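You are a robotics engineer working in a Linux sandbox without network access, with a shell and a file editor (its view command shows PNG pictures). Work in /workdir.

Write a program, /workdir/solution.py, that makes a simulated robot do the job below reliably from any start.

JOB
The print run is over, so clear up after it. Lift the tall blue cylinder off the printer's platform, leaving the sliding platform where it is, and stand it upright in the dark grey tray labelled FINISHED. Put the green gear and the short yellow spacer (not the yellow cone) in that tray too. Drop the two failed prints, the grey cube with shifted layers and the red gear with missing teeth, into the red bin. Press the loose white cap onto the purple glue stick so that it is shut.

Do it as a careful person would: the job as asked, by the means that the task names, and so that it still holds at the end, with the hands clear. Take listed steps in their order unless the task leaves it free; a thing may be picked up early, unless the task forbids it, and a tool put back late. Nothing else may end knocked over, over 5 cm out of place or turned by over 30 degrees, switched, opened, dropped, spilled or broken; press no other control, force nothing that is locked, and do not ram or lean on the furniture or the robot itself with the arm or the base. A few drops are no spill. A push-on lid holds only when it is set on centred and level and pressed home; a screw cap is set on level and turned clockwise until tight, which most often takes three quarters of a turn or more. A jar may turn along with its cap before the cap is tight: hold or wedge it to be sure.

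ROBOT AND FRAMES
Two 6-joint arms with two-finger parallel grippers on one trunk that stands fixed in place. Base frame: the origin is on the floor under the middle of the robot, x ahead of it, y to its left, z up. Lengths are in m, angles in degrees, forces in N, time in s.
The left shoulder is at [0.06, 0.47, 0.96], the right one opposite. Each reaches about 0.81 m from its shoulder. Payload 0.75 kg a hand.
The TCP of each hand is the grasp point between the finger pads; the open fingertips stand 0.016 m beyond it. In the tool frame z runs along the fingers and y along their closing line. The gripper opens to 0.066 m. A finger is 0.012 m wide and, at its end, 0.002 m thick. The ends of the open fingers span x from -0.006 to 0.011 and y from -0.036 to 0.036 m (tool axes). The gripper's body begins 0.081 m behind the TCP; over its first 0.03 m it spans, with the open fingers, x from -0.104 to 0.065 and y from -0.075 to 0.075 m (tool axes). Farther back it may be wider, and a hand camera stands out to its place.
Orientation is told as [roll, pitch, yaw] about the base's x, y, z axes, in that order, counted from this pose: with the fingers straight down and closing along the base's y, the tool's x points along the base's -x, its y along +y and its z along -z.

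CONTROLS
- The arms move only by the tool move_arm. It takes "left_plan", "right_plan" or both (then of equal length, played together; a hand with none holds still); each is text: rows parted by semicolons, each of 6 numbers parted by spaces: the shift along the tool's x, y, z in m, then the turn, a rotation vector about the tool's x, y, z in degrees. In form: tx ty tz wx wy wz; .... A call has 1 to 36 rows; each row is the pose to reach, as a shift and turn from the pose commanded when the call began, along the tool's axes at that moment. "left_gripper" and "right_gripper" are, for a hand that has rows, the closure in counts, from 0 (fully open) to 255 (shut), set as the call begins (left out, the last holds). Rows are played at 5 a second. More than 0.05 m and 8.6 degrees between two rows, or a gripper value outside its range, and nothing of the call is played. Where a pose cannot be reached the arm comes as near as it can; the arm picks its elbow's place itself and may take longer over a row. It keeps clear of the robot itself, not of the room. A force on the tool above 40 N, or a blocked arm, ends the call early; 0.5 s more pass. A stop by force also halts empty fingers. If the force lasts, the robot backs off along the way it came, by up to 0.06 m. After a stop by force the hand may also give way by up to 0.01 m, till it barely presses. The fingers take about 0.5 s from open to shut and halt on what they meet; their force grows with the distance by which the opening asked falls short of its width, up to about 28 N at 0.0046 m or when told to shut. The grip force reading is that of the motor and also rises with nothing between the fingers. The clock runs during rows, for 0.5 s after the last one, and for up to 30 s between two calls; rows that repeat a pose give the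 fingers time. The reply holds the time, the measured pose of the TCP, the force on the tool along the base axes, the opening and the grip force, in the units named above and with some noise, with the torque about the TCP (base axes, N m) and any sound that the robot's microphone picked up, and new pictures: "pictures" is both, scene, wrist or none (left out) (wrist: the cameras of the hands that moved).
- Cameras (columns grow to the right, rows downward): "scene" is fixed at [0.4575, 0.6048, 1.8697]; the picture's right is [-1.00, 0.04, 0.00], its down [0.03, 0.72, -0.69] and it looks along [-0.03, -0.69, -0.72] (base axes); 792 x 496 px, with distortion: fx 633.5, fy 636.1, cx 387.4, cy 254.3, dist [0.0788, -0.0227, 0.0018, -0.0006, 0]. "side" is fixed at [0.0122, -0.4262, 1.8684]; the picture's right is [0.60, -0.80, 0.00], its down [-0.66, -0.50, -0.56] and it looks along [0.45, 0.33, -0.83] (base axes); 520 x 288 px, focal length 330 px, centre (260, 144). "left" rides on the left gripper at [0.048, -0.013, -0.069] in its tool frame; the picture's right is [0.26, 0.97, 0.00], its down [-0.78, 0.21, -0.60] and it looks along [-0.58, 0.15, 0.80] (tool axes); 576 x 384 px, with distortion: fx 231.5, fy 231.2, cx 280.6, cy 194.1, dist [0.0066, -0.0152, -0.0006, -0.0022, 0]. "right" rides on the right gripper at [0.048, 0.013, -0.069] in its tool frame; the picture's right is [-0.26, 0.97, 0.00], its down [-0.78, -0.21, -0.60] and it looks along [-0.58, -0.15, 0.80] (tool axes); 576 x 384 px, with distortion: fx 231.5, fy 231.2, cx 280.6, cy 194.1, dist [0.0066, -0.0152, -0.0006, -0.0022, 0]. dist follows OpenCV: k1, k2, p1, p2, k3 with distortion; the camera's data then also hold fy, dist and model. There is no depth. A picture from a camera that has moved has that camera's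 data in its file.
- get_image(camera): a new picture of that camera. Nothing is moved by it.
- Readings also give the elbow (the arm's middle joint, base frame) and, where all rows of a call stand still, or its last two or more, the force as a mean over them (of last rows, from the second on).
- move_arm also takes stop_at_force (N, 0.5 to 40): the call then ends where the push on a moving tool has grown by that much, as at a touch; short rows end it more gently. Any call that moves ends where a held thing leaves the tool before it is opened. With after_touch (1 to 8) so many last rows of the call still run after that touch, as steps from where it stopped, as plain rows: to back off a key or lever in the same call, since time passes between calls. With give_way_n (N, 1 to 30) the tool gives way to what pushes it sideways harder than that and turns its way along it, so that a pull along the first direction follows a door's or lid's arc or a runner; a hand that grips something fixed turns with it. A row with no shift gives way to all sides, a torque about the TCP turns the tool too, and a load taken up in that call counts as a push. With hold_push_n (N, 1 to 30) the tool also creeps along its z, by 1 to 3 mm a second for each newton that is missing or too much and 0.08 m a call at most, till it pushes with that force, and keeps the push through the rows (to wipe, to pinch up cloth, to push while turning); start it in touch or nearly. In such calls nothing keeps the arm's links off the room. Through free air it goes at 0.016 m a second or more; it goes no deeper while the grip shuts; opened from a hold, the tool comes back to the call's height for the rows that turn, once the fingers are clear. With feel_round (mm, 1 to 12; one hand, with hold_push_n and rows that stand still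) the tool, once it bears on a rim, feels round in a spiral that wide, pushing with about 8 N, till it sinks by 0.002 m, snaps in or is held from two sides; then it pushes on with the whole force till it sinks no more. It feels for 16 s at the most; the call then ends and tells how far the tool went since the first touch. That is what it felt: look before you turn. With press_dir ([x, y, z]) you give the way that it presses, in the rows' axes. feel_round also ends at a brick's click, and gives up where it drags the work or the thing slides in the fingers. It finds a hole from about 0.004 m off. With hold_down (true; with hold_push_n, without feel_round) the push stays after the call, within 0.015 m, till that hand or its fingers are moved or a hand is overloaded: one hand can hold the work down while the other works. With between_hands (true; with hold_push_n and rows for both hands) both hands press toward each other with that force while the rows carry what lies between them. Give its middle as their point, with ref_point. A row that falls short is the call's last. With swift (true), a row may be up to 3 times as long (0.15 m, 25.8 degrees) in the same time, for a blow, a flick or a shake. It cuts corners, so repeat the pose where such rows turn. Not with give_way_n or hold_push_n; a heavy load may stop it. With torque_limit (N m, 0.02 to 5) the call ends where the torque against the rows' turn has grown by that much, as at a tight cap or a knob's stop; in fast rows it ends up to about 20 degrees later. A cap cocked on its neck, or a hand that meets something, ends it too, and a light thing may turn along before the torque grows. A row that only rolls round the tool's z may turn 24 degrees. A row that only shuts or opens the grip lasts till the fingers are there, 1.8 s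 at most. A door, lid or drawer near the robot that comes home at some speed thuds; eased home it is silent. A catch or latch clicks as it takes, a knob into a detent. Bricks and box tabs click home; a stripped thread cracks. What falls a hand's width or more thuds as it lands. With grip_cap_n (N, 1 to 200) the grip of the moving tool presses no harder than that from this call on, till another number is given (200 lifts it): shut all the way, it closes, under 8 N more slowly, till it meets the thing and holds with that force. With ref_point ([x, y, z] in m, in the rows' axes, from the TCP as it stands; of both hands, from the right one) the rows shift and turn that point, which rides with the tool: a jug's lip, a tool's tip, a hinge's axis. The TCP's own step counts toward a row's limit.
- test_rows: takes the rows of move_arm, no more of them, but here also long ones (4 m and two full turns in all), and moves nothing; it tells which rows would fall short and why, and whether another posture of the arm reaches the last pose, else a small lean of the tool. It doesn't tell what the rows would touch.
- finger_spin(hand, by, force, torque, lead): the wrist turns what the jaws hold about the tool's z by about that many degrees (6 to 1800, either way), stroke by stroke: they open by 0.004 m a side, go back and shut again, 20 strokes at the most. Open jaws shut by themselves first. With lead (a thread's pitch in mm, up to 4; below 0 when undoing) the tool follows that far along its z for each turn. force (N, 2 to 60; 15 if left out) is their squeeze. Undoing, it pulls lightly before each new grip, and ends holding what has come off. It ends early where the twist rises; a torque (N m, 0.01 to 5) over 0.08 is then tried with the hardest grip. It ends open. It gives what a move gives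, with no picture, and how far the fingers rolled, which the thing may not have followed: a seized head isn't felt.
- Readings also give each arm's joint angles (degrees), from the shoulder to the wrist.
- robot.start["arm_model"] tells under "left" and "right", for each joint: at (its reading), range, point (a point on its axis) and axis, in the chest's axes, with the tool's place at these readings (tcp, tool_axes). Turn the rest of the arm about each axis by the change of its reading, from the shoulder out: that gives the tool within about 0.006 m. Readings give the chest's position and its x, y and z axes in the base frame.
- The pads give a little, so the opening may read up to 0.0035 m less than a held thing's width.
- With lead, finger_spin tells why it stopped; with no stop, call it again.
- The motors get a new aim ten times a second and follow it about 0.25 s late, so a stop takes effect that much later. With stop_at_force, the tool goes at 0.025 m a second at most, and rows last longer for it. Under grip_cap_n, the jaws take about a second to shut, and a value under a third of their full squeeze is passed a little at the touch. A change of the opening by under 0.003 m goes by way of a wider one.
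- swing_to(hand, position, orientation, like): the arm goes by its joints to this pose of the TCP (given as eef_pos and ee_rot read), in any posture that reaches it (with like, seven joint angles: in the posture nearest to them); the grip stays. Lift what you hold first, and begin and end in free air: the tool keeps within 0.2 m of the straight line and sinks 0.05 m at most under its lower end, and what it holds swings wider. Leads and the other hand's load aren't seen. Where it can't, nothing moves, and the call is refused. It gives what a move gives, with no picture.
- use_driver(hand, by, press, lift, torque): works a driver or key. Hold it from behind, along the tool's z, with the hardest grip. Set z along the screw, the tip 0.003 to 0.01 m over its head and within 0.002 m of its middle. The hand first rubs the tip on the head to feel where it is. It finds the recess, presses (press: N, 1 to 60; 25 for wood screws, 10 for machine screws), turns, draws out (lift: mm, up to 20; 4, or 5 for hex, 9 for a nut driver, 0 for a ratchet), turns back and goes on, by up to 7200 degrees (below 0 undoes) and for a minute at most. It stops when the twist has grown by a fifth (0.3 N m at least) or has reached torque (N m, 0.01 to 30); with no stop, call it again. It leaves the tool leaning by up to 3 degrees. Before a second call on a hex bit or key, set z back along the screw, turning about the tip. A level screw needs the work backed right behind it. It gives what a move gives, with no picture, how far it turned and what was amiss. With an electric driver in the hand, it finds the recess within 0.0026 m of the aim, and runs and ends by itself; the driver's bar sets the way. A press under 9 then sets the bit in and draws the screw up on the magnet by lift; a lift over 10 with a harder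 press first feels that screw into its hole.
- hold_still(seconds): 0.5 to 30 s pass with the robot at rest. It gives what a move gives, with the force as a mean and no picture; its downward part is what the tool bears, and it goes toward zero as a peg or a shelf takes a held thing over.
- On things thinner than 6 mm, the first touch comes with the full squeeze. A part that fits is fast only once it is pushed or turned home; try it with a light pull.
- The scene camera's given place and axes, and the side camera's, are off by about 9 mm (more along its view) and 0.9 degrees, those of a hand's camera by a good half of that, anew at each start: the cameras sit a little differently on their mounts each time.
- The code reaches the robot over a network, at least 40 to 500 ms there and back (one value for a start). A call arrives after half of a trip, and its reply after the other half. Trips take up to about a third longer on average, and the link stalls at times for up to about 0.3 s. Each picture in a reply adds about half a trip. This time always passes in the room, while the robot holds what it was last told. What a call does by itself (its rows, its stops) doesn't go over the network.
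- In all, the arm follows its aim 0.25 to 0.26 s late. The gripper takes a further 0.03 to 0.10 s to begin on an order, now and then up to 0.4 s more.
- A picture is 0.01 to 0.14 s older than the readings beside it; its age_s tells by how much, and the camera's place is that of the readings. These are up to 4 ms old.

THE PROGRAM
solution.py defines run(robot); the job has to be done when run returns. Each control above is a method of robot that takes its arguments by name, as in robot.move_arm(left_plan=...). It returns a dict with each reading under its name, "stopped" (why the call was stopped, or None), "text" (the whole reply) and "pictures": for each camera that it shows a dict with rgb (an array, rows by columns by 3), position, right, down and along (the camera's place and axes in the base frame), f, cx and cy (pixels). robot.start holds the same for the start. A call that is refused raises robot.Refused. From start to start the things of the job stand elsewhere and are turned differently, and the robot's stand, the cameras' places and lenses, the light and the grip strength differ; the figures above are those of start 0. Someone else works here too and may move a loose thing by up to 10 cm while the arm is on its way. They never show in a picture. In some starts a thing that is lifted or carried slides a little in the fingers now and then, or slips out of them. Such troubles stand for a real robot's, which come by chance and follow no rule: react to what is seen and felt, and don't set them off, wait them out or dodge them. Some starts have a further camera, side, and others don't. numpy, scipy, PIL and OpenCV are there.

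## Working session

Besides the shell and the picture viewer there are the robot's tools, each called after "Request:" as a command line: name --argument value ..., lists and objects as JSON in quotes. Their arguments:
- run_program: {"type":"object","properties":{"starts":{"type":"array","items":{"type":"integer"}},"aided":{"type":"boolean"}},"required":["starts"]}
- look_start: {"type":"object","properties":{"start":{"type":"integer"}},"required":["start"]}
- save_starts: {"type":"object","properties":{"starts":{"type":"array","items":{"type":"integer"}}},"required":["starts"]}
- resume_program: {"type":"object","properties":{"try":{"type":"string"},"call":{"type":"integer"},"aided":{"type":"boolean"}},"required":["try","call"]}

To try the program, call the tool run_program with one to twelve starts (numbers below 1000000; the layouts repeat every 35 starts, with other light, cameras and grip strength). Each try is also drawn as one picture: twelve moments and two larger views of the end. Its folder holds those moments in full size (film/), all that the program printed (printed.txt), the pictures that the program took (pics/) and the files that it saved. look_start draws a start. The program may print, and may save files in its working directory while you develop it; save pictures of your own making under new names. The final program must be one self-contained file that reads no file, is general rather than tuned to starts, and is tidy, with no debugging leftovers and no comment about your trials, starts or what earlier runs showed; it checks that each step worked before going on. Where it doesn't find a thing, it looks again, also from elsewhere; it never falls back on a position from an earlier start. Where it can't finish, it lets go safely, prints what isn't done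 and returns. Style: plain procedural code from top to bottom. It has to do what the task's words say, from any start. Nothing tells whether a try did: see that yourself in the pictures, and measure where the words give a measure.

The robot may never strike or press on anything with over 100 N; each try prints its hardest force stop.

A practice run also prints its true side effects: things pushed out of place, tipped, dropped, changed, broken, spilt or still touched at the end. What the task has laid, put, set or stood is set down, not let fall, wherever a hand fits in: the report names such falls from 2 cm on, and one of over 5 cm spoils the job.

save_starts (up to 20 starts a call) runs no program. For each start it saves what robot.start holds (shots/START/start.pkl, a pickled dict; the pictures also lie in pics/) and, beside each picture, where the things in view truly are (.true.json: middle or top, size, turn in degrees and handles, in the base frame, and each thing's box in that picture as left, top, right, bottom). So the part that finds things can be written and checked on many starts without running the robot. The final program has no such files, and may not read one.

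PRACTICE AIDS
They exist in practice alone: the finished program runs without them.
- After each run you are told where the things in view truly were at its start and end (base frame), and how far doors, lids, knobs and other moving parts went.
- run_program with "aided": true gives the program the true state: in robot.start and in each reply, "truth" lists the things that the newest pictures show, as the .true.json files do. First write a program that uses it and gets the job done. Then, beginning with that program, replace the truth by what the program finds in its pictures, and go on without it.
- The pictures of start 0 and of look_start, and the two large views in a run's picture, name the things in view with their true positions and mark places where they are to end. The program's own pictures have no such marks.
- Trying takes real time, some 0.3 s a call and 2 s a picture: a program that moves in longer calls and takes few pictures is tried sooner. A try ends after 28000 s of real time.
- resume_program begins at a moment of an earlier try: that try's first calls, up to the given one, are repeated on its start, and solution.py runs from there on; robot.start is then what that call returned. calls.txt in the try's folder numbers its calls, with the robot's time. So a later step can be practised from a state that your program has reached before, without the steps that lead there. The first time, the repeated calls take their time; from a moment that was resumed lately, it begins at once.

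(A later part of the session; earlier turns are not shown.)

```bash
cd /workdir; ls; cat src/a_head.py; cat src/b_shapes.py; cat src/c_vision.py
```

```text
exp
pics
runs
shots
solution.py
src
start0
tools
view
import cv2
import numpy as np
from scipy.ndimage import maximum_filter, maximum_filter1d
from scipy.spatial.transform import Rotation

TABLE = 0.94
UP = np.array([0.0, 0.0, 1.0])
SIDE = {"left": 1, "right": -1}


def turn(vector):
    """Rotation matrix of a rotation vector in degrees."""
    return cv2.Rodrigues(np.radians(np.asarray(vector, float)))[0]


def turn_vector(matrix):
    return Rotation.from_matrix(matrix).as_rotvec(degrees=True)


def rz(angle):
    return turn([0, 0, angle])


def ry(angle):
    return turn([0, angle, 0])


def lathe(*profile):
    """Corner points of a convex round body, given as (radius, height) pairs."""
    a = np.linspace(0, 2 * np.pi, 48, endpoint=False)
    return np.concatenate([np.c_[r * np.cos(a), r * np.sin(a), np.full(48, z)] for r, z in profile])


def slab(length, width, low, high, corner=0.0, shift=(0.0, 0.0)):
    """Corner points of a box with rounded upright edges."""
    a = np.radians(np.arange(0, 360, 15) + 7.5)
    x = np.sign(np.cos(a)) * (length / 2 - corner) + corner * np.cos(a) + shift[0]
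    y = np.sign(np.sin(a)) * (width / 2 - corner) + corner * np.sin(a) + shift[1]
    return np.concatenate([np.c_[x, y, np.full(24, z)] for z in (low, high)])


def make_shapes(v):
    S = {
    "green gear": dict(parts=[("green", lathe((v['gr'], 0), (v['gr'], 0.016)))], lines=[lathe((v['gh'], 0.016))], teeth=18),
    "red gear": dict(parts=[("red", lathe((v['gr'], 0), (v['gr'], 0.016)))], lines=[lathe((v['gh'], 0.016))], teeth=18),
    "spacer": dict(parts=[("yellow", lathe((v['sr'], 0), (v['sr'], 0.024)))], lines=[lathe((v['sh'], 0.024))]),
    "cube": dict(parts=[("grey", slab(v['cl'], v['cl'], 0, v['cz0'], shift=(v['cx0'], v['cy0']))),
                        ("grey", slab(v['cl'], v['cl'], v['cz0'], v['cz1'], shift=(v['cx1'], v['cy1']))),
                        ("grey", slab(v['cl'], v['cl'], v['cz1'], 0.025, shift=(v['cx2'], v['cy2'])))],
                 lines=[slab(v['cl'], v['cl'], 0.025, 0.025, shift=(v['cx2'], v['cy2']))]),
    "cap": dict(parts=[("white", lathe((v['pr'], 0), (v['pr'], v['pz']), (v['pt'], 0.028)))], lines=[]),
    "stick": dict(parts=[("purple", lathe((v['kb'], v['kz0']), (v['kb'], v['kz1']))),
                         ("purple", lathe((v['kn'], v['kz1']), (v['kn'], v['kz2']))),
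                         ("black", lathe((v['kf'], 0), (v['kf'], v['kz0']))),
                         ("white", lathe((v['kt'], v['kz2']), (v['kt'], 0.085)))], lines=[lathe((v['kt'], 0.085))]),
    "cylinder": dict(parts=[("blue", lathe((v['yb'], 0), (v['yb'], v['yz0']), (v['yn'], v['yz1']))),
                            ("blue", lathe((v['yn'], v['yz1']), (v['ys'], v['yz2']), (v['yt'], 0.138)))], lines=[]),
    "tray": dict(parts=[("slate", slab(v['tx'], v['ty'], 0, v['tz'], v['tc']))], lines=[]),
    "bin": dict(parts=[("red", np.r_[slab(v['bx0'], v['by0'], 0, 0, 0.004, (v['bs0'], 0)), slab(v['bx'], v['by'], v['bz'], v['bz'], 0.003, (v['bs'], 0))])], lines=[]),
}
    for n,(r,h) in {'green gear':(.027,.016),'red gear':(.027,.016),'spacer':(.017,.024),'cube':(.015,.025),'cap':(.014,.028),'stick':(.014,.085),'cylinder':(.03,.138),'tray':(.075,.035),'bin':(.09,.125)}.items(): S[n].update(radius=r,height=h)
    S['cube']['yaws']=range(0,360,20);S['tray']['yaws']=range(-40,41,20);S['bin']['yaws']=(-15,0,15)
    return S
V0=dict(gr=.027,gh=.004,sr=.016,sh=.0065,cl=.025,cz0=.0083,cz1=.0167,cx0=-.004,cy0=-.001,cx1=0.,cy1=0.,cx2=.004,cy2=.001,pr=.014,pz=.0265,pt=.0125,
 kb=.013,kn=.011,kf=.0135,kt=.0095,kz0=.014,kz1=.066,kz2=.075,yb=.0315,yz0=.018,yn=.017,yz1=.055,ys=.016,yz2=.134,yt=.012,tx=.14,ty=.2,tz=.035,tc=.012,
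 bx0=.225,by0=.14,bs0=0.,bx=.235,by=.15,bz=.125,bs=0.)
import pickle
V0.update(pickle.load(open('/workdir/view/V.pkl','rb')))
SHAPES = make_shapes(V0)


# Hue range, least saturation, most saturation and least brightness, with the table taken as white.
COLOURS = {
    "green": (95, 150, 0.16, 2.0, 0.08),
    "red": (-16, 11, 0.33, 2.0, 0.10),
    "yellow": (38, 68, 0.28, 2.0, 0.20),
    "purple": (248, 300, 0.28, 2.0, 0.10),
    "blue": (192, 217, 0.42, 2.0, 0.12),
    "slate": (195, 228, 0.14, 0.56, 0.12),
}


def project(view, points):
    """Pixel places of points in the base frame."""
    q = (points - view["position"]) @ view["axes"].T
    depth = np.maximum(q[..., 2], 0.002)
    x, y = np.clip(q[..., 0] / depth, -9, 9), np.clip(q[..., 1] / depth, -9, 9)
    k1, k2, p1, p2, k3 = view["dist"]
    rr = np.minimum(x * x + y * y, 2.6)
    gain = 1 + rr * (k1 + rr * (k2 + rr * k3))
    u = x * gain + 2 * p1 * x * y + p2 * (rr + 2 * x * x)
    v = y * gain + 2 * p2 * x * y + p1 * (rr + 2 * y * y)
    return np.stack([view["cx"] + view["f"] * u, view["cy"] + view["fy"] * v], -1)


def sample(image, uv):
    """Values of an image at pixel places; zero outside it."""
    grid = np.asarray(uv, np.float32).reshape(-1, uv.shape[-2], 2)
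    return cv2.remap(image, grid, None, cv2.INTER_LINEAR).reshape(uv.shape[:-1] + image.shape[2:])


def make_view(picture, position, axes, white=None):
    """A picture with its camera, white-balanced on the table top."""
    rgb = picture["rgb"].astype(np.float32)
    view = dict(position=np.asarray(position, float), axes=np.asarray(axes, float), f=picture["f"],
                fy=picture.get("fy", picture["f"]), cx=picture["cx"], cy=picture["cy"],
                dist=picture.get("dist", np.zeros(5)), maps={})
    view["open"] = np.zeros(rgb.shape[:2], np.float32)
    view["open"][2:-2, 2:-2] = 1
    floor = np.stack(np.meshgrid(np.arange(0.22, 0.7, 0.006), np.arange(-0.55, 0.6, 0.006), [TABLE]), -1)[:, :, 0]
    pixels = sample(rgb, project(view, floor)).reshape(-1, 3)
    pixels = pixels[(pixels.min(1) > 0.62 * pixels.max(1)) & (pixels.min(1) > 90) & (pixels[:, 0] > pixels[:, 2])]
    if len(pixels) > 300 or (white is None and len(pixels) > 10):
        pixels = pixels[pixels.sum(1) >= np.percentile(pixels.sum(1), 25)]
        unclipped = pixels[pixels.max(1) < 245]
        tint = np.median(unclipped if len(unclipped) > 50 else pixels, axis=0)
        white = tint * np.median(pixels[:, 1]) / tint[1]
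    view["white"] = np.float32([200, 183, 163] if white is None else white)
    view["image"] = cv2.GaussianBlur(rgb / view["white"], (0, 0), 0.7)
    view["hsv"] = cv2.cvtColor(view["image"], cv2.COLOR_RGB2HSV)
    return view


def ramp(value, middle, width):
    return np.clip(0.5 + (value - middle) / width, 0, 1)


def colour_map(view, colour):
    """How well each pixel matches a colour, from 0 to 1."""
    if colour not in view["maps"]:
        hue, saturation, value = view["hsv"].transpose(2, 0, 1)
        if colour in COLOURS:
            low, high, least, most, dark = COLOURS[colour]
            off = np.abs((hue - (low + high) / 2 + 180) % 360 - 180)
            match = ramp(-off, (low - high) / 2, 6) * ramp(saturation, least, 0.1) * ramp(-saturation, -most, 0.1)
            match *= ramp(value, dark, 0.06)
        elif colour == "black":
            match = ramp(-value, -0.4, 0.2)
        else:
            match = ramp(-saturation, -0.27, 0.1) * ramp(value, 0.45 if colour == "white" else 0.2, 0.1)
        view["maps"][colour] = match.astype(np.float32)
    return view["maps"][colour]


def placed(thing, points):
    return points @ thing["turn"].T + thing["at"]


def inside(hull, uv, margin=0.0):
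    """Which pixel places lie more than a margin inside a convex outline."""
    along = np.roll(hull, -1, 0) - hull
    outward = along[:, ::-1] * [1, -1] / (np.linalg.norm(along, axis=1)[:, None] + 1e-9)
    return ((uv @ outward.T - (hull * outward).sum(1)) < -margin).all(-1)


def outline(view, thing, most=70):
    """Sample points along a thing's edges in a view: their places on the thing, outward normals and colours."""
    shape = SHAPES[thing["name"]]
    pieces = shape["parts"] + [("line", points) for points in shape["lines"]]
    hulls = []
    for _, points in pieces:
        uv = project(view, placed(thing, points))
        order = cv2.convexHull(uv.astype(np.float32), returnPoints=False)[:, 0]
        hulls.append((uv[order], points[order]))
    longest = max(cv2.arcLength(uv.astype(np.float32), True) for uv, _ in hulls)
    spots, normals, colours = [], [], []
    for index, (uv, points) in enumerate(hulls):
        along = np.roll(uv, -1, 0) - uv
        lengths = np.linalg.norm(along, axis=1) + 1e-9
        ends = np.cumsum(lengths)
        stations = np.arange(0.25, ends[-1], max(longest / most, 1.5))
        k = np.searchsorted(ends, stations)
        share = (1 - (ends[k] - stations) / lengths[k])[:, None]
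        here = uv[k] + share * along[k]
        normal = along[k, ::-1] * [1, -1] / lengths[k, None]
        covered = np.zeros(len(k), bool)
        for other in range(len(shape["parts"])):
            if other != index:
                covered |= inside(hulls[other][0], here + normal)
        keep = ~covered
        if pieces[index][0] == "line":
            top = placed(thing, points.mean(0))
            keep = covered & ((view["position"] - top) @ thing["turn"][:, 2] > 0.1 * np.linalg.norm(view["position"] - top))
        spots.append((points[k] + share * (np.roll(points, -1, 0)[k] - points[k]))[keep])
        normals.append(normal[keep])
        colours += [pieces[index][0]] * keep.sum()
    return np.concatenate(spots), np.concatenate(normals), np.array(colours)


def edge_profiles(view, uv, normals, colours, reach):
    """Edge strength along each normal, counted only where the part's own colour ends."""
    steps = np.arange(-reach - 2, reach + 2.01, 0.5)
    line = uv[:, None] + steps[:, None] * normals[:, None]
    across = normals[:, None, ::-1] * [1, -1]
    values = sum(sample(view["image"], line + k * across) for k in (-1, 0, 1)) / 3
    change = values[:, 5:-3] - values[:, 3:-5]
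    strength = np.linalg.norm(change, axis=2) / (values[:, 4:-4].mean(2) + 0.3)
    for colour in set(colours) - {"line"}:
        rows = colours == colour
        match = sample(colour_map(view, colour), line[rows])
        if colour in COLOURS:
            strength[rows] *= np.clip(1.5 * (match[:, :-8] - match[:, 8:]), 0, 1)
        else:
            strength[rows] *= match[:, :-8]
    return steps[4:-4], strength * (sample(view["open"], line[:, 4:-4]) > 0.99)


def find_edges(view, thing, reach):
    """For each outline point: how far out the picture's edge lies, and how clear it is (0 to 1)."""
    spots, normals, colours = outline(view, thing)
    uv = project(view, placed(thing, spots))
    steps, strength = edge_profiles(view, uv, normals, colours, reach)
    peaks = (strength[:, 1:-1] >= strength[:, :-2]) & (strength[:, 1:-1] > strength[:, 2:])
    merit = peaks * np.sqrt(strength[:, 1:-1]) * np.exp(-(steps[1:-1] / reach) ** 2)
    rows, k = np.arange(len(uv)), merit.argmax(1) + 1
    before, peak, after = strength[rows, k - 1], strength[rows, k], strength[rows, k + 1]
    offset = steps[k] + 0.25 * np.clip((before - after) / np.minimum(before - 2 * peak + after, -1e-9), -1, 1)
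    clear = (merit.max(1) > 0) * ramp(peak, 0.025, 0.03)
    seen = sample(view["open"], uv[None])[0] > 0.99
    teeth = SHAPES[thing["name"]].get("teeth")
    if teeth:
        rim = colours != "line"
        span = 2 * int(round(rim.sum() / teeth / 2)) + 1
        reached = np.where(clear[rim] > 0.5, offset[rim], -99)
        tips = maximum_filter1d(reached, span, mode="wrap")
        seen[rim] &= reached >= tips - 0.4
    return spots, normals, colours, offset, clear, seen


def nudged(thing, change):
    return dict(thing, at=thing["at"] + change[:3], turn=turn(change[3:]) @ thing["turn"])


def edge_slopes(view, points, normals):
    """Pixels that each edge point moves along its normal for a metre along each base axis."""
    moved = project(view, points + 1e-4 * np.eye(3)[:, None]) - project(view, points)
    return (moved * normals).sum(2).T / 1e-4


def middle(thing):
    return placed(thing, UP * SHAPES[thing["name"]]["height"] / 2)


def pixel_radius(view, thing):
    return SHAPES[thing["name"]]["radius"] * view["f"] / max((middle(thing) - view["position"]) @ view["axes"][2], 0.03)


def vote(view, thing, slack):
    """Slides and scales the outline to where most edges agree; returns that agreement and the moved thing."""
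    spots, normals, colours = outline(view, thing, 40)
    points = placed(thing, spots)
    reach = int(np.clip(0.7 * pixel_radius(view, thing), 4, 28))
    steps, strength = edge_profiles(view, project(view, points), normals, colours, reach + 4)
    strength = cv2.GaussianBlur(np.sqrt(np.minimum(strength, 0.16)), (0, 0), sigmaX=1 + reach / 8, sigmaY=0.01)
    ray = middle(thing) - view["position"]
    first = np.cross(view["axes"][1], ray)
    first /= np.linalg.norm(first)
    pixel = np.linalg.norm(ray) / view["f"] * (ray @ view["axes"][2] / np.linalg.norm(ray)) ** 1.5
    across = np.linspace(-reach, reach, min(2 * reach + 1, 21)) * pixel
    a, b, c = np.meshgrid(across, across, np.linspace(-0.15, 0.15, 11))
    shifts = np.c_[a.ravel(), b.ravel(), c.ravel()] @ [first, np.cross(ray, first) / np.linalg.norm(ray), ray]
    if slack[2] < 0.003:
        shifts = shifts[c.ravel() == c.flat[5]]
        shifts -= shifts[:, 2:] * ray / min(ray[2], -0.01)
    k = np.rint((shifts @ edge_slopes(view, points, normals).T - steps[0]) * 2).astype(int)
    agreement = np.pad(strength, ((0, 0), (1, 1)))[np.arange(len(spots)), np.clip(k + 1, 0, len(steps) + 1)].mean(1)
    agreement *= 1 - 0.03 * (shifts[:, 2] / slack[2]) ** 2
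    best = agreement.argmax()
    return agreement[best], dict(thing, at=thing["at"] + shifts[best])


def refine(view, thing, slack, expected=None):
    """Fits a thing's pose to the edges. Slack is how far each of its six pose values may be from the expected."""
    expected = expected or thing
    prior = np.diag(1 / np.r_[slack, 0.5 if "teeth" in SHAPES[thing["name"]] else 0.25] ** 2)
    widest = float(np.clip(0.2 * pixel_radius(view, thing), 2.5, 10))
    for reach in np.rint(2 * np.geomspace(widest, 2, 5)) / 2:
        spots, normals, colours, offset, clear, seen = find_edges(view, thing, reach)
        points = placed(thing, spots)
        slopes = edge_slopes(view, points, normals)
        rows = np.c_[slopes, np.radians(np.cross(points - thing["at"], slopes)), colours != "line"]
        away = np.r_[thing["at"] - expected["at"], turn_vector(thing["turn"] @ expected["turn"].T), 0]
        change = np.zeros(7)
        for _ in range(4):
            weight = seen * clear / (1 + ((offset - rows @ change) / (reach / 3)) ** 2) ** 2
            evidence = rows.T @ (rows * weight[:, None])
            change = np.linalg.solve(evidence + prior, rows.T @ (weight * offset) - prior @ away)
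        thing = nudged(thing, change[:6])
    tolerance = max(0.9, 0.02 * pixel_radius(view, thing))
    agrees = seen * clear * np.exp(-((offset - rows @ change) / tolerance) ** 2 / 2)
    visible = (sample(view["open"], project(view, points)[None])[0] > 0.99).mean()
    evidence = evidence[:6, :6] - np.outer(evidence[:6, 6], evidence[6, :6]) / (evidence[6, 6] + prior[6, 6])
    return dict(thing, support=agrees.sum() / max(seen.sum(), 8), visible=visible, evidence=evidence)


def plain_contrast(view, thing):
    """How much bluer and brighter a colourless thing is than the table round it."""
    shape = SHAPES[thing["name"]]
    centre = project(view, middle(thing))
    rim = project(view, placed(thing, outline(view, thing, 40)[0][:40]))
    top = placed(thing, lathe((0.55 * shape["radius"], shape["height"])))
    readings = []
    for uv in (project(view, top), np.concatenate([centre + k * (rim - centre) for k in (1.4, 1.8)])):
        usable = sample(colour_map(view, "white") * view["open"], uv[None])[0] > 0.5
        if len(readings) == 0:
            usable = sample(colour_map(view, "grey") * view["open"], uv[None])[0] > 0.5
        if usable.mean() < 0.2:
            return -1.0, 0.0
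        readings.append(np.log(np.median(sample(view["image"], uv[None])[0][usable], axis=0)))
    difference = readings[0] - readings[1]
    return difference[2] - difference[0], difference[1]


def likeness(view, thing):
    """How sure it is, from 0 to 1, that the fitted outline shows this very thing."""
    sure = thing["support"] * ramp(thing["visible"], 0.35, 0.4)
    if thing["name"] in ("cap", "cube"):
        bluer, brighter = plain_contrast(view, thing)
        sure *= ramp(bluer, 0.015, 0.05)
        sure *= ramp(brighter, 0.02, 0.1) if thing["name"] == "cap" else ramp(-brighter, -0.12, 0.1)
    else:
        colour, points = SHAPES[thing["name"]]["parts"][0]
        uv = project(view, placed(thing, points.mean(0) + 0.7 * (points - points.mean(0))))[None]
        sure *= ramp(sample(colour_map(view, colour) * view["open"], uv).sum() / (sample(view["open"], uv).sum() + 1), 0.5, 0.4)
    return float(sure)


def seeds(view, name, low, high, level):
    """Likely places of a thing within a rectangle, best first."""
    shape = SHAPES[name]
    cell = max(0.002, shape["radius"] / 8)
    pad = 3 * shape["radius"]
    xs, ys = (np.arange(low[k] - pad, high[k] + pad, cell) for k in (0, 1))
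    grid = np.stack(np.meshgrid(xs, ys, [level + 0.55 * shape["height"]]), -1)[:, :, 0]
    uv = project(view, grid)
    colour = shape["parts"][0][0]
    match = sample(colour_map(view, colour) * view["open"], uv)
    size = 0.55 * shape["radius"] / cell
    near, far = (cv2.GaussianBlur(match, (0, 0), k * size) for k in (1, 2.5))
    response = near - 0.7 * far - 0.1
    if colour not in COLOURS:
        tint = sample(np.log((view["image"][..., 2] + 0.03) / (view["image"][..., 0] + 0.03)), uv) * match
        inner, outer = (cv2.GaussianBlur(tint, (0, 0), k * size) for k in (1, 2.5))
        response = (inner / (near + 0.01) - outer / (far + 0.01)) * ramp(near, 0.6, 0.4) - 0.004
    within = ((grid[..., :2] >= low) & (grid[..., :2] <= high)).all(-1)
    peaks = (response >= maximum_filter(response, int(3 * size) | 1)) & (response > 0) & within
    return [np.r_[p[:2], level] for p in grid[peaks][np.argsort(-response[peaks])]]


def fit_from(view, start, slack, yaws):
    """The best fit that begins at a rough place, trying the given turns."""
    tries = sorted((vote(view, dict(start, turn=rz(yaw) @ start["turn"]), slack) for yaw in yaws), key=lambda t: -t[0])
    fits = []
    for _, thing in tries[:3]:
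        expected = dict(thing, at=np.r_[thing["at"][:2], start["at"][2]])
        thing = refine(view, vote(view, thing, slack)[1], slack, expected)
        fits.append(dict(thing, sure=likeness(view, thing)))
    return max(fits, key=lambda thing: thing["sure"])


def candidates(view, name, low, high, level, slack, most=5):
    """Fits of a thing at its likely places within a rectangle, best first."""
    fits = []
    for at in seeds(view, name, low, high, level)[:most]:
        start = dict(name=name, at=at, turn=np.eye(3))
        if (middle(start) - view["position"]) @ view["axes"][2] > 0.04:
            fits.append(fit_from(view, start, slack, SHAPES[name].get("yaws", [0])))
    return sorted(fits, key=lambda thing: -thing["sure"])
```

```bash
cd /workdir; cat exp/base.py; cat tools/dev.py; cat tools/shapefit.py; cat tools/tfixed.py; cat tools/crop.py; cat tools/mont.py
```

```text
import numpy as np, pickle, time
from scipy.spatial.transform import Rotation as Rot
SIGN={'left':1,'right':-1}
R0=np.diag([-1.,1,-1])
def rz(a):
    a=np.radians(a);c,s=np.cos(a),np.sin(a);return np.array([[c,-s,0],[s,c,0],[0,0,1.]])
def ry(a):
    a=np.radians(a);c,s=np.cos(a),np.sin(a);return np.array([[c,0,s],[0,1.,0],[-s,0,c]])
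def rpy2R(e): return Rot.from_euler('xyz',e,degrees=True).as_matrix()@R0
def R2rpy(R): return Rot.from_matrix(R@R0).as_euler('xyz',degrees=True)
def hand(yaw,tilt,spin=0): return rz(yaw)@ry(-tilt)@R0@rz(-spin)
def shoulder(h): return np.array([0.06,0.47*SIGN[h],0.96])
def q_read(r,h):
    q=np.array(r[h+'_joint angles'])[[0,1,3,4,5,6]]
    if h=='left': q=q*[-1,1,1,-1,1,-1]
    return q
def fk(h,q):
    A=rz(q[0]);B=A@ry(q[1]);C=B@ry(q[2]);R=C@rz(q[3])@ry(q[4])@rz(q[5])
    E=shoulder(h)+B@[0.0596,0,0.3];W=E+C@[0,0,0.3]
    return W+0.2*R[:,2],R
def ik(h,p,R):
    W=p-0.2*R[:,2]-shoulder(h)
    a1=np.degrees(np.arctan2(W[1],W[0]));r=np.hypot(W[0],W[1]);d=np.hypot(r,W[2]);L=np.hypot(.0596,.3)
    if d>L+.3: return None
    off=np.degrees(np.arctan2(.0596,.3))
    a2=np.degrees(np.arctan2(r,W[2])-np.arccos((L*L+d*d-.09)/(2*L*d)))-off
    a4=np.degrees(np.arccos((d*d-L*L-.09)/(2*L*.3)))+off
    M=(rz(a1)@ry(a2+a4)).T@R
    a6=np.degrees(np.arccos(np.clip(M[2,2],-1,1)));a5=np.degrees(np.arctan2(M[1,2],M[0,2]));a7=np.degrees(np.arctan2(M[2,1],-M[2,0]))
    return np.array([a1,a2,a4,a5,a6,a7])
def pose(r,h): return np.array(r[h+'_eef_pos']),rpy2R(r[h+'_ee_rot'])
class Rec:
    def __init__(s,robot):
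        s.robot=robot;s.log=[('start',{},robot.start)];s.last=robot.start;s.cmd={}
    def call(s,name,**k):
        r=getattr(s.robot,name)(**k);s.log.append((name,k,r))
        if 'left_eef_pos' in r: s.last=r
        return r
    def save(s): pickle.dump(s.log,open('log.pkl','wb'))
    def swing(s,h,p,R):
        r=s.call('swing_to',hand=h,position=[float(x) for x in p],orientation=[float(x) for x in R2rpy(R)])
        s.cmd[h]=(np.array(p,float),R);return r
    def move(s,h,p,R=None,step=0.03,astep=6,hold=1,grip=None,**k):
        p0,Ra=s.cmd[h]
        if R is None: R=Ra
        d=Ra.T@(np.array(p)-p0);w=Rot.from_matrix(Ra.T@R).as_rotvec(degrees=True)
        n=int(max(1,np.ceil(np.linalg.norm(d)/step),np.ceil(np.linalg.norm(w)/astep)))
        rows=[np.r_[d,w]*t for t in list(np.arange(1,n+1)/n)+[1]*hold]
        k[h+'_plan']='; '.join(' '.join('%.5f'%v for v in x) for x in rows)
        if grip is not None: k[h+'_gripper']=grip
        r=s.call('move_arm',**k);s.cmd[h]=(np.array(p,float),R);return r
    def show(s,h,tag=''):
        r=s.last;p,R=pose(r,h);pc,Rc=s.cmd[h]
        print(tag,'t',r['clock'],'err mm',np.round((p-pc)*1000,1),'deg',np.round(Rot.from_matrix(R@Rc.T).as_rotvec(degrees=True),1),'F',r[h+'_wrist_force'],'gap',r[h+'_finger_gap'],r[h+'_grasp_force'],r['stopped'])
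def things(r): return {t['name']:t for t in reversed(r['truth']['things'] if isinstance(r['truth'],dict) else r['truth']) if 'centre' in t}
import sys,pickle,json,numpy as np,cv2
sys.path[:0]=['/workdir/tools','/workdir/exp']
from crop import *
def shot(n):
    s=pickle.load(open(f'/workdir/shots/{n}/start.pkl','rb'))
    return s,truth(json.load(open(f'/workdir/shots/{n}/pics/000_scene.true.json'))['things'])
NAMES={'cylinder':'cylinder','finished tray':'tray','cube with shifted layers':'cube','reject bin':'bin','gear with missing teeth':'red gear','gear':'green gear','spacer':'spacer','glue stick':'stick','glue stick cap':'cap'}
def truth(ts):
    T={}
    for t in ts:
        if t['name']=='finished tray' and 'top' in t and 'tray' not in T: T['tray']=np.r_[t['top'][:2],.94,t['yaw']-90]
        if t['name'] in NAMES and 'centre' in t and NAMES[t['name']] not in T:
            T[NAMES[t['name']]]=np.r_[t['centre'][:2],t['foot_top_z'][0],t['yaw']-(90 if 'bin' in t['name'] else 0)]
    if 'cap' not in T and 'bin' in T: T['cap']=np.r_[T['bin'][:2]+[-.14,.1],.94,0]
    return T
def proj(c,P):
    Q=(np.asarray(P)-c['position'])@np.array([c['right'],c['down'],c['along']]).T
    x,y=Q[...,0]/Q[...,2],Q[...,1]/Q[...,2];k1,k2,p1,p2,k3=c.get('dist',np.zeros(5));r=x*x+y*y;g=1+r*(k1+r*(k2+r*k3))
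    return np.stack([c['cx']+c['f']*(x*g+2*p1*x*y+p2*(r+2*x*x)),c['cy']+c.get('fy',c['f'])*(y*g+p1*(r+2*y*y)+2*p2*x*y)],-1)
from dev import *
from base import pose,q_read
exec(''.join(open(f'/workdir/src/{f}.py').read() for f in ('a_head','b_shapes','c_vision')))
NOM={h:(np.array([.0478,-.01265*s,-.069]),np.array([[.256*s,.9667,0],[-.7757,.2054*s,-.5967],[-.5769,.1528*s,.8024]])) for h,s in SIDE.items()}
FE=pickle.load(open('/workdir/view/fing3.pkl','rb'))[1]
def handview(r,h,e):
    p,R=pose(r,h);c,A=NOM[h];c=c+e[:3]-[0,0,.0007];A=A@turn(e[3:]).T
    v=make_view(r['pictures'][h],p+R@c,A@R.T);v['tcp']=p;v['R']=R
    g=r[h+'_finger_gap']
    for s in (1,-1):
        A_=np.array([.0083,s*(g/2+.0007),.0165]);B=np.array([-.0018,s*(g/2+.0004),.0158])
        P=np.array([A_,B,A_+1.9*np.array([.006,s*.0131,-.03]),B+2.2*np.array([-.0101,s*.0026,-.03]),[-.02,s*.1,-.05]])
        cv2.fillConvexPoly(v['open'],cv2.convexHull(project(v,P@R.T+p).round().astype(np.int32)),0)
    v['open']=cv2.erode(v['open'],np.ones((7,7)))
    return v
def movecam(v,d):
    Q=turn(d[3:]);return dict(v,position=v['tcp']+d[:3]+Q@(v['position']-v['tcp']),axes=v['axes']@Q.T)
def draw(v,ths,s=1,ed=None):
    im=cv2.resize((np.clip(v['image']*.75,0,1)*255).astype(np.uint8)[:,:,::-1],None,fx=s,fy=s,interpolation=cv2.INTER_CUBIC)
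    im=(im*(.6+.4*cv2.resize(v['open'],None,fx=s,fy=s))[...,None]).astype(np.uint8)
    for t in ths:
        if (t['at']-v['position'])@v['axes'][2]<.02: continue
        sp,n,c=outline(v,t)
        for a in project(v,placed(t,sp)): cv2.circle(im,tuple((((a+.5)*s-.5)*16).round().astype(int)),12,(255,255,0),-1,cv2.LINE_AA,4)
    return im
def mk(T): return [dict(name=k,at=t[:3].copy(),turn=rz(t[3])) for k,t in T.items()]
if __name__=='__main__':
    L=pickle.load(open('runs/003_start1/log.pkl','rb'));ths=mk(truth(L[0][2]['truth']))
    ims=[]
    for i in (2,6,10,18,28,36):
        h=list(L[i][2]['pictures'])[-1];ims.append(draw(handview(L[i][2],h,FE['1'+h]),ths,.9))
    tile(ims,3,'view/a.png')
from shapefit import *
import time
np.set_printoptions(suppress=True,linewidth=200)
res={};t0=time.time();bad=[]
for n in range(int(sys.argv[1]),int(sys.argv[2])):
    s,T=shot(n)
    for c in ('scene','side'):
        p=s['pictures'][c];v=make_view(p,p['position'],[p['right'],p['down'],p['along']])
        for nm in SHAPES:
            lo,hi,lev=((.5,-.5),(.85,.05),1.044) if nm=='cylinder' else ((.2,-.65),(.72,.5),TABLE)
            F=candidates(v,nm,lo,hi,lev,np.array([.05,.05,.001,.3,.3,10]))
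            good=[f for f in F if np.linalg.norm(f['at'][:2]-T[nm][:2])<.045];wrong=[f for f in F if np.linalg.norm(f['at'][:2]-T[nm][:2])>=.045]
            g=good[0]['sure'] if good else 0;w=wrong[0]['sure'] if wrong else 0
            res.setdefault(nm,[]).append((g,w,np.linalg.norm(good[0]['at'][:2]-T[nm][:2]) if good else 0))
            if w>.4 and w>g-.1: bad.append((n,c,nm,round(g,2),round(w,2),(wrong[0]['at'][:2]-T['bin'][:2]).round(2).tolist()))
print(time.time()-t0)
for k,x in res.items():
    x=np.array(x);print(k,'good',np.percentile(x[:,0],[0,5,15,30,50,90]).round(2),'wrong',np.percentile(x[:,1],[50,80,95,100]).round(2),'err',np.percentile(x[:,2],[50,90,100]).round(3))
print(bad)
import cv2,numpy as np
def crop(rgb,x0,y0,w,h,s,gamma=1.0,grid=10):
    im=rgb[y0:y0+h,x0:x0+w]
    im=(255*(im/255.)**gamma).astype(np.uint8)
    im=cv2.resize(im,None,fx=s,fy=s,interpolation=cv2.INTER_CUBIC)[:,:,::-1].copy()
    if grid:
      for x in range((x0//grid+1)*grid,x0+w,grid):
        X=int((x-x0+.5)*s);cv2.line(im,(X,0),(X,6),(0,255,255))
        if x%(2*grid)==0: cv2.putText(im,str(x),(X-10,16),0,.35,(0,255,255))
      for y in range((y0//grid+1)*grid,y0+h,grid):
        Y=int((y-y0+.5)*s);cv2.line(im,(0,Y),(6,Y),(0,255,255))
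        if y%(2*grid)==0: cv2.putText(im,str(y),(8,Y+3),0,.35,(0,255,255))
    return im
def tile(ims,cols,out):
    h=max(i.shape[0] for i in ims); w=max(i.shape[1] for i in ims);rows=(len(ims)+cols-1)//cols
    M=np.zeros((rows*h,cols*w,3),np.uint8)
    for k,i in enumerate(ims): M[k//cols*h:k//cols*h+i.shape[0],k%cols*w:k%cols*w+i.shape[1]]=i
    cv2.imwrite(out,M)
import sys,cv2,numpy as np
out=sys.argv[1]; cols=int(sys.argv[2]); sc=float(sys.argv[3]); fs=sys.argv[4:]
ims=[cv2.imread(f) for f in fs]
h=max(i.shape[0] for i in ims); w=max(i.shape[1] for i in ims)
h=int(h*sc); w=int(w*sc)
rows=(len(ims)+cols-1)//cols
M=np.zeros((rows*h,cols*w,3),np.uint8)
for k,(i,f) in enumerate(zip(ims,fs)):
    i=cv2.resize(i,None,fx=sc,fy=sc,interpolation=cv2.INTER_AREA if sc<1 else cv2.INTER_CUBIC)[:h,:w]
    lab='/'.join(f.split('/')[-3:]).replace('pics/','').replace('.png','')
    cv2.putText(i,lab,(3,12),0,0.4,(0,255,255),1)
    M[k//cols*h:k//cols*h+i.shape[0],k%cols*w:k%cols*w+i.shape[1]]=i
cv2.imwrite(out,M)
```

View /workdir/start0/pics/000_scene.png

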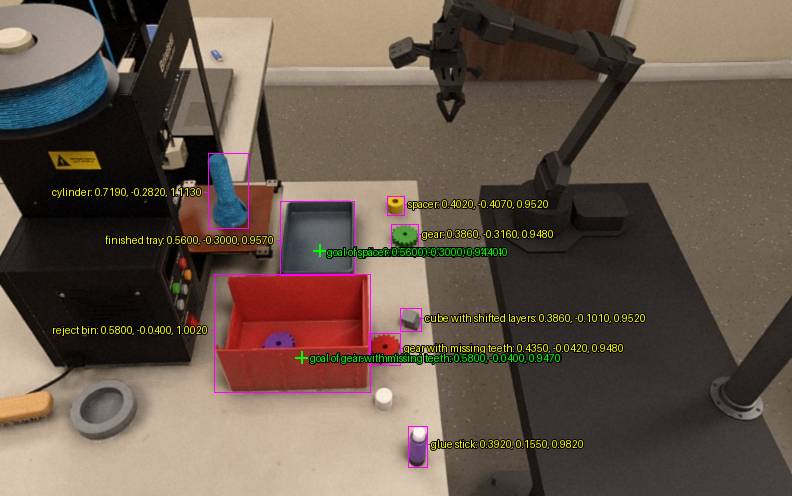

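```bash
cd /workdir; cat tools/fing3.py; cat tools/offs.py; cat exp/e3.py; ls runs runs/*; ls view
```

```text
from fing import *
import fing
NOM={h:(np.array([.0478,-.01265*s,-.069]),np.array([[.256*s,.9667,0],[-.7757,.2054*s,-.5967],[-.5769,.1528*s,.8024]])) for h,s in SIGN.items()}
for o in obs:
    p,A=NOM['left' if o[0].endswith('left') else 'right'];o[1].update(position=p,right=A[0],down=A[1],along=A[2])
m,E=pickle.load(open('view/fing.pkl','rb'));m=np.r_[m,m]
def segs(mm,gap):
    out=[]
    for s,m in ((1,mm[:10]),(-1,mm[10:])):
        A=np.array([m[0],s*(gap/2+m[1]),m[2]]);B=np.array([m[3],s*(gap/2+m[4]),m[5]])
        out+=[(A+[m[6],s*m[7],-.03],A),(A,B),(B,B+[m[8],s*m[9],-.03])]
    return out
fing.segs=segs
def prof(o,u,n,reach):
    s=np.arange(-reach,reach+.01,.1);q=u[:,None]+s[None,:,None]*n[:,None]
    f=lambda d:map_coordinates(o[3],[(q+d*n[:,None])[...,1],(q+d*n[:,None])[...,0]],order=1,mode='nearest')
    return s,(f(.8)-f(-.8))/1.6
N=20+6*len(keys)
for reach in (6,5,4,3,3,2,2,2):
    H=np.zeros((N,N));g=np.zeros(N);rr=[]
    for o in obs:
        e=E[o[0]];u,n=pts(m,e,o[1],o[2]);s,G=prof(o,u,n,reach);j=G.argmax(1);w=1.*(G.max(1)>6)*(j>0)*(j<len(s)-1)
        if o[2]<.05: w[8:24]=0;w[32:]=0
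        r=s[j];rr+=list(r[w>0]);w=w/(1+(r/(reach/3))**2)/.5**2
        x=np.r_[m,e];J=[]
        for k in range(26):
            d=np.zeros(26);d[k]=1e-5 if k<23 else 1e-3;J.append(((pts((x+d)[:20],(x+d)[20:],o[1],o[2])[0]-u)*n).sum(1)/d[k])
        J=np.array(J).T;i=20+6*keys.index(o[0]);ix=np.r_[0:20,i:i+6]
        H[np.ix_(ix,ix)]+=J.T@(J*w[:,None]);g[ix]+=J.T@(w*r)
    P=np.r_[np.zeros(20),np.tile(1/np.array([.003,.003,.003,.35,.35,.35])**2,len(keys))]
    x=np.r_[m,np.concatenate([E[k] for k in keys])]
    x=x+np.linalg.solve(H+np.diag(P)+np.diag(np.r_[[1e4]*20,np.zeros(N-20)]),g-P*x)
    m=x[:20];E={k:x[20+6*i:26+6*i] for i,k in enumerate(keys)}
    print(reach,np.median(np.abs(rr)),np.percentile(np.abs(rr),95))
print((m*1000).round(2).reshape(2,10))
for h in SIGN:
    X=np.array([E[k] for k in keys if k.endswith(h)])*[1000,1000,1000,1,1,1];print(h,X.mean(0).round(2),X.std(0).round(2),np.abs(X).max(0).round(1))
pickle.dump((m,E),open('view/fing3.pkl','wb'))
from dev import *
from base import *
from scipy.optimize import least_squares
np.set_printoptions(suppress=True,linewidth=200)
C=pickle.load(open('view/cams.pkl','rb'))
for key in sorted({c['tag'][:2] for c in C}):
    cs=[c for c in C if c['tag'][:2]==key and c['n']>=2 and c['sig'][3:].max()<.35 and c['r']<.36];h=key[1]
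    def res(x):
        out=[]
        for c in cs:
            p,R=fk(h,c['q']);p2,R2=fk(h,c['q']+x[:6])
            out.append(np.r_[(p2-p-c['d'][:3])*1000,(Rot.from_matrix(R2@R.T).as_rotvec(degrees=True)-c['d'][3:])*3])
        return np.r_[np.ravel(out),x/3]
    r=least_squares(res,np.zeros(6),loss='soft_l1');f=r.fun[:-6].reshape(-1,6)/[1,1,1,3,3,3]
    print(key,len(cs),r.x.round(2),'rms',np.sqrt((f**2).mean(0)).round(2))
def run(robot):
    b=Rec(robot);rng=np.random.default_rng(0);np.set_printoptions(suppress=True,linewidth=200)
    out=[]
    def step(h,q,tag,hold=1,**k):
        p,R=fk(h,q);r=b.move(h,p,R,hold=hold,**k);out.append((h,tag,np.array(q),ik(h,*pose(r,h)),r['clock'],r[h+'_wrist_force'],q_read(r,h)))
    try:
        for h in ('left','right'):
            s=SIGN[h]
            b.swing(h,[0.3,0.47*s,1.2],hand(0,15))
            for p,tilt in (([.28,.35*s,1.13],15),([.36,.12*s,1.15],40),([.36,-.02*s,1.18],65)):
                R=hand(np.degrees(np.arctan2(p[1]-.47*s,p[0]-.06)),tilt);q=ik(h,np.array(p),R);step(h,q,'go')
                for d in (4,-4): 
                    step(h,q+d,'big');step(h,q,'back');step(h,q,'wait',hold=4)
                for k in range(1,9): step(h,q-.3*k*np.array([1,1,-1,1,1,1]),'ramp')
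                for k in range(7,-1,-1): step(h,q-.3*k*np.array([1,1,-1,1,1,1]),'ramp')
            b.move(h,[0.3,0.47*s,1.2],hand(0,15))
    finally:
        pickle.dump(out,open('out.pkl','wb'))
runs:
003_start1
004_start2
004_start5
004_start6
005_start2

runs/003_start1:
calls.txt
film
film.png
log.pkl
pics
printed.txt
solution.py

runs/004_start2:
calls.txt
film
film.png
log.pkl
pics
printed.txt
solution.py

runs/004_start5:
calls.txt
film
film.png
log.pkl
pics
printed.txt
solution.py

runs/004_start6:
calls.txt
film
film.png
log.pkl
pics
printed.txt
solution.py

runs/005_start2:
calls.txt
film
film.png
out.pkl
pics
printed.txt
solution.py
V.pkl
a.png
b.png
cams.pkl
fing.pkl
fing3.pkl
o1.txt
o2.txt
```

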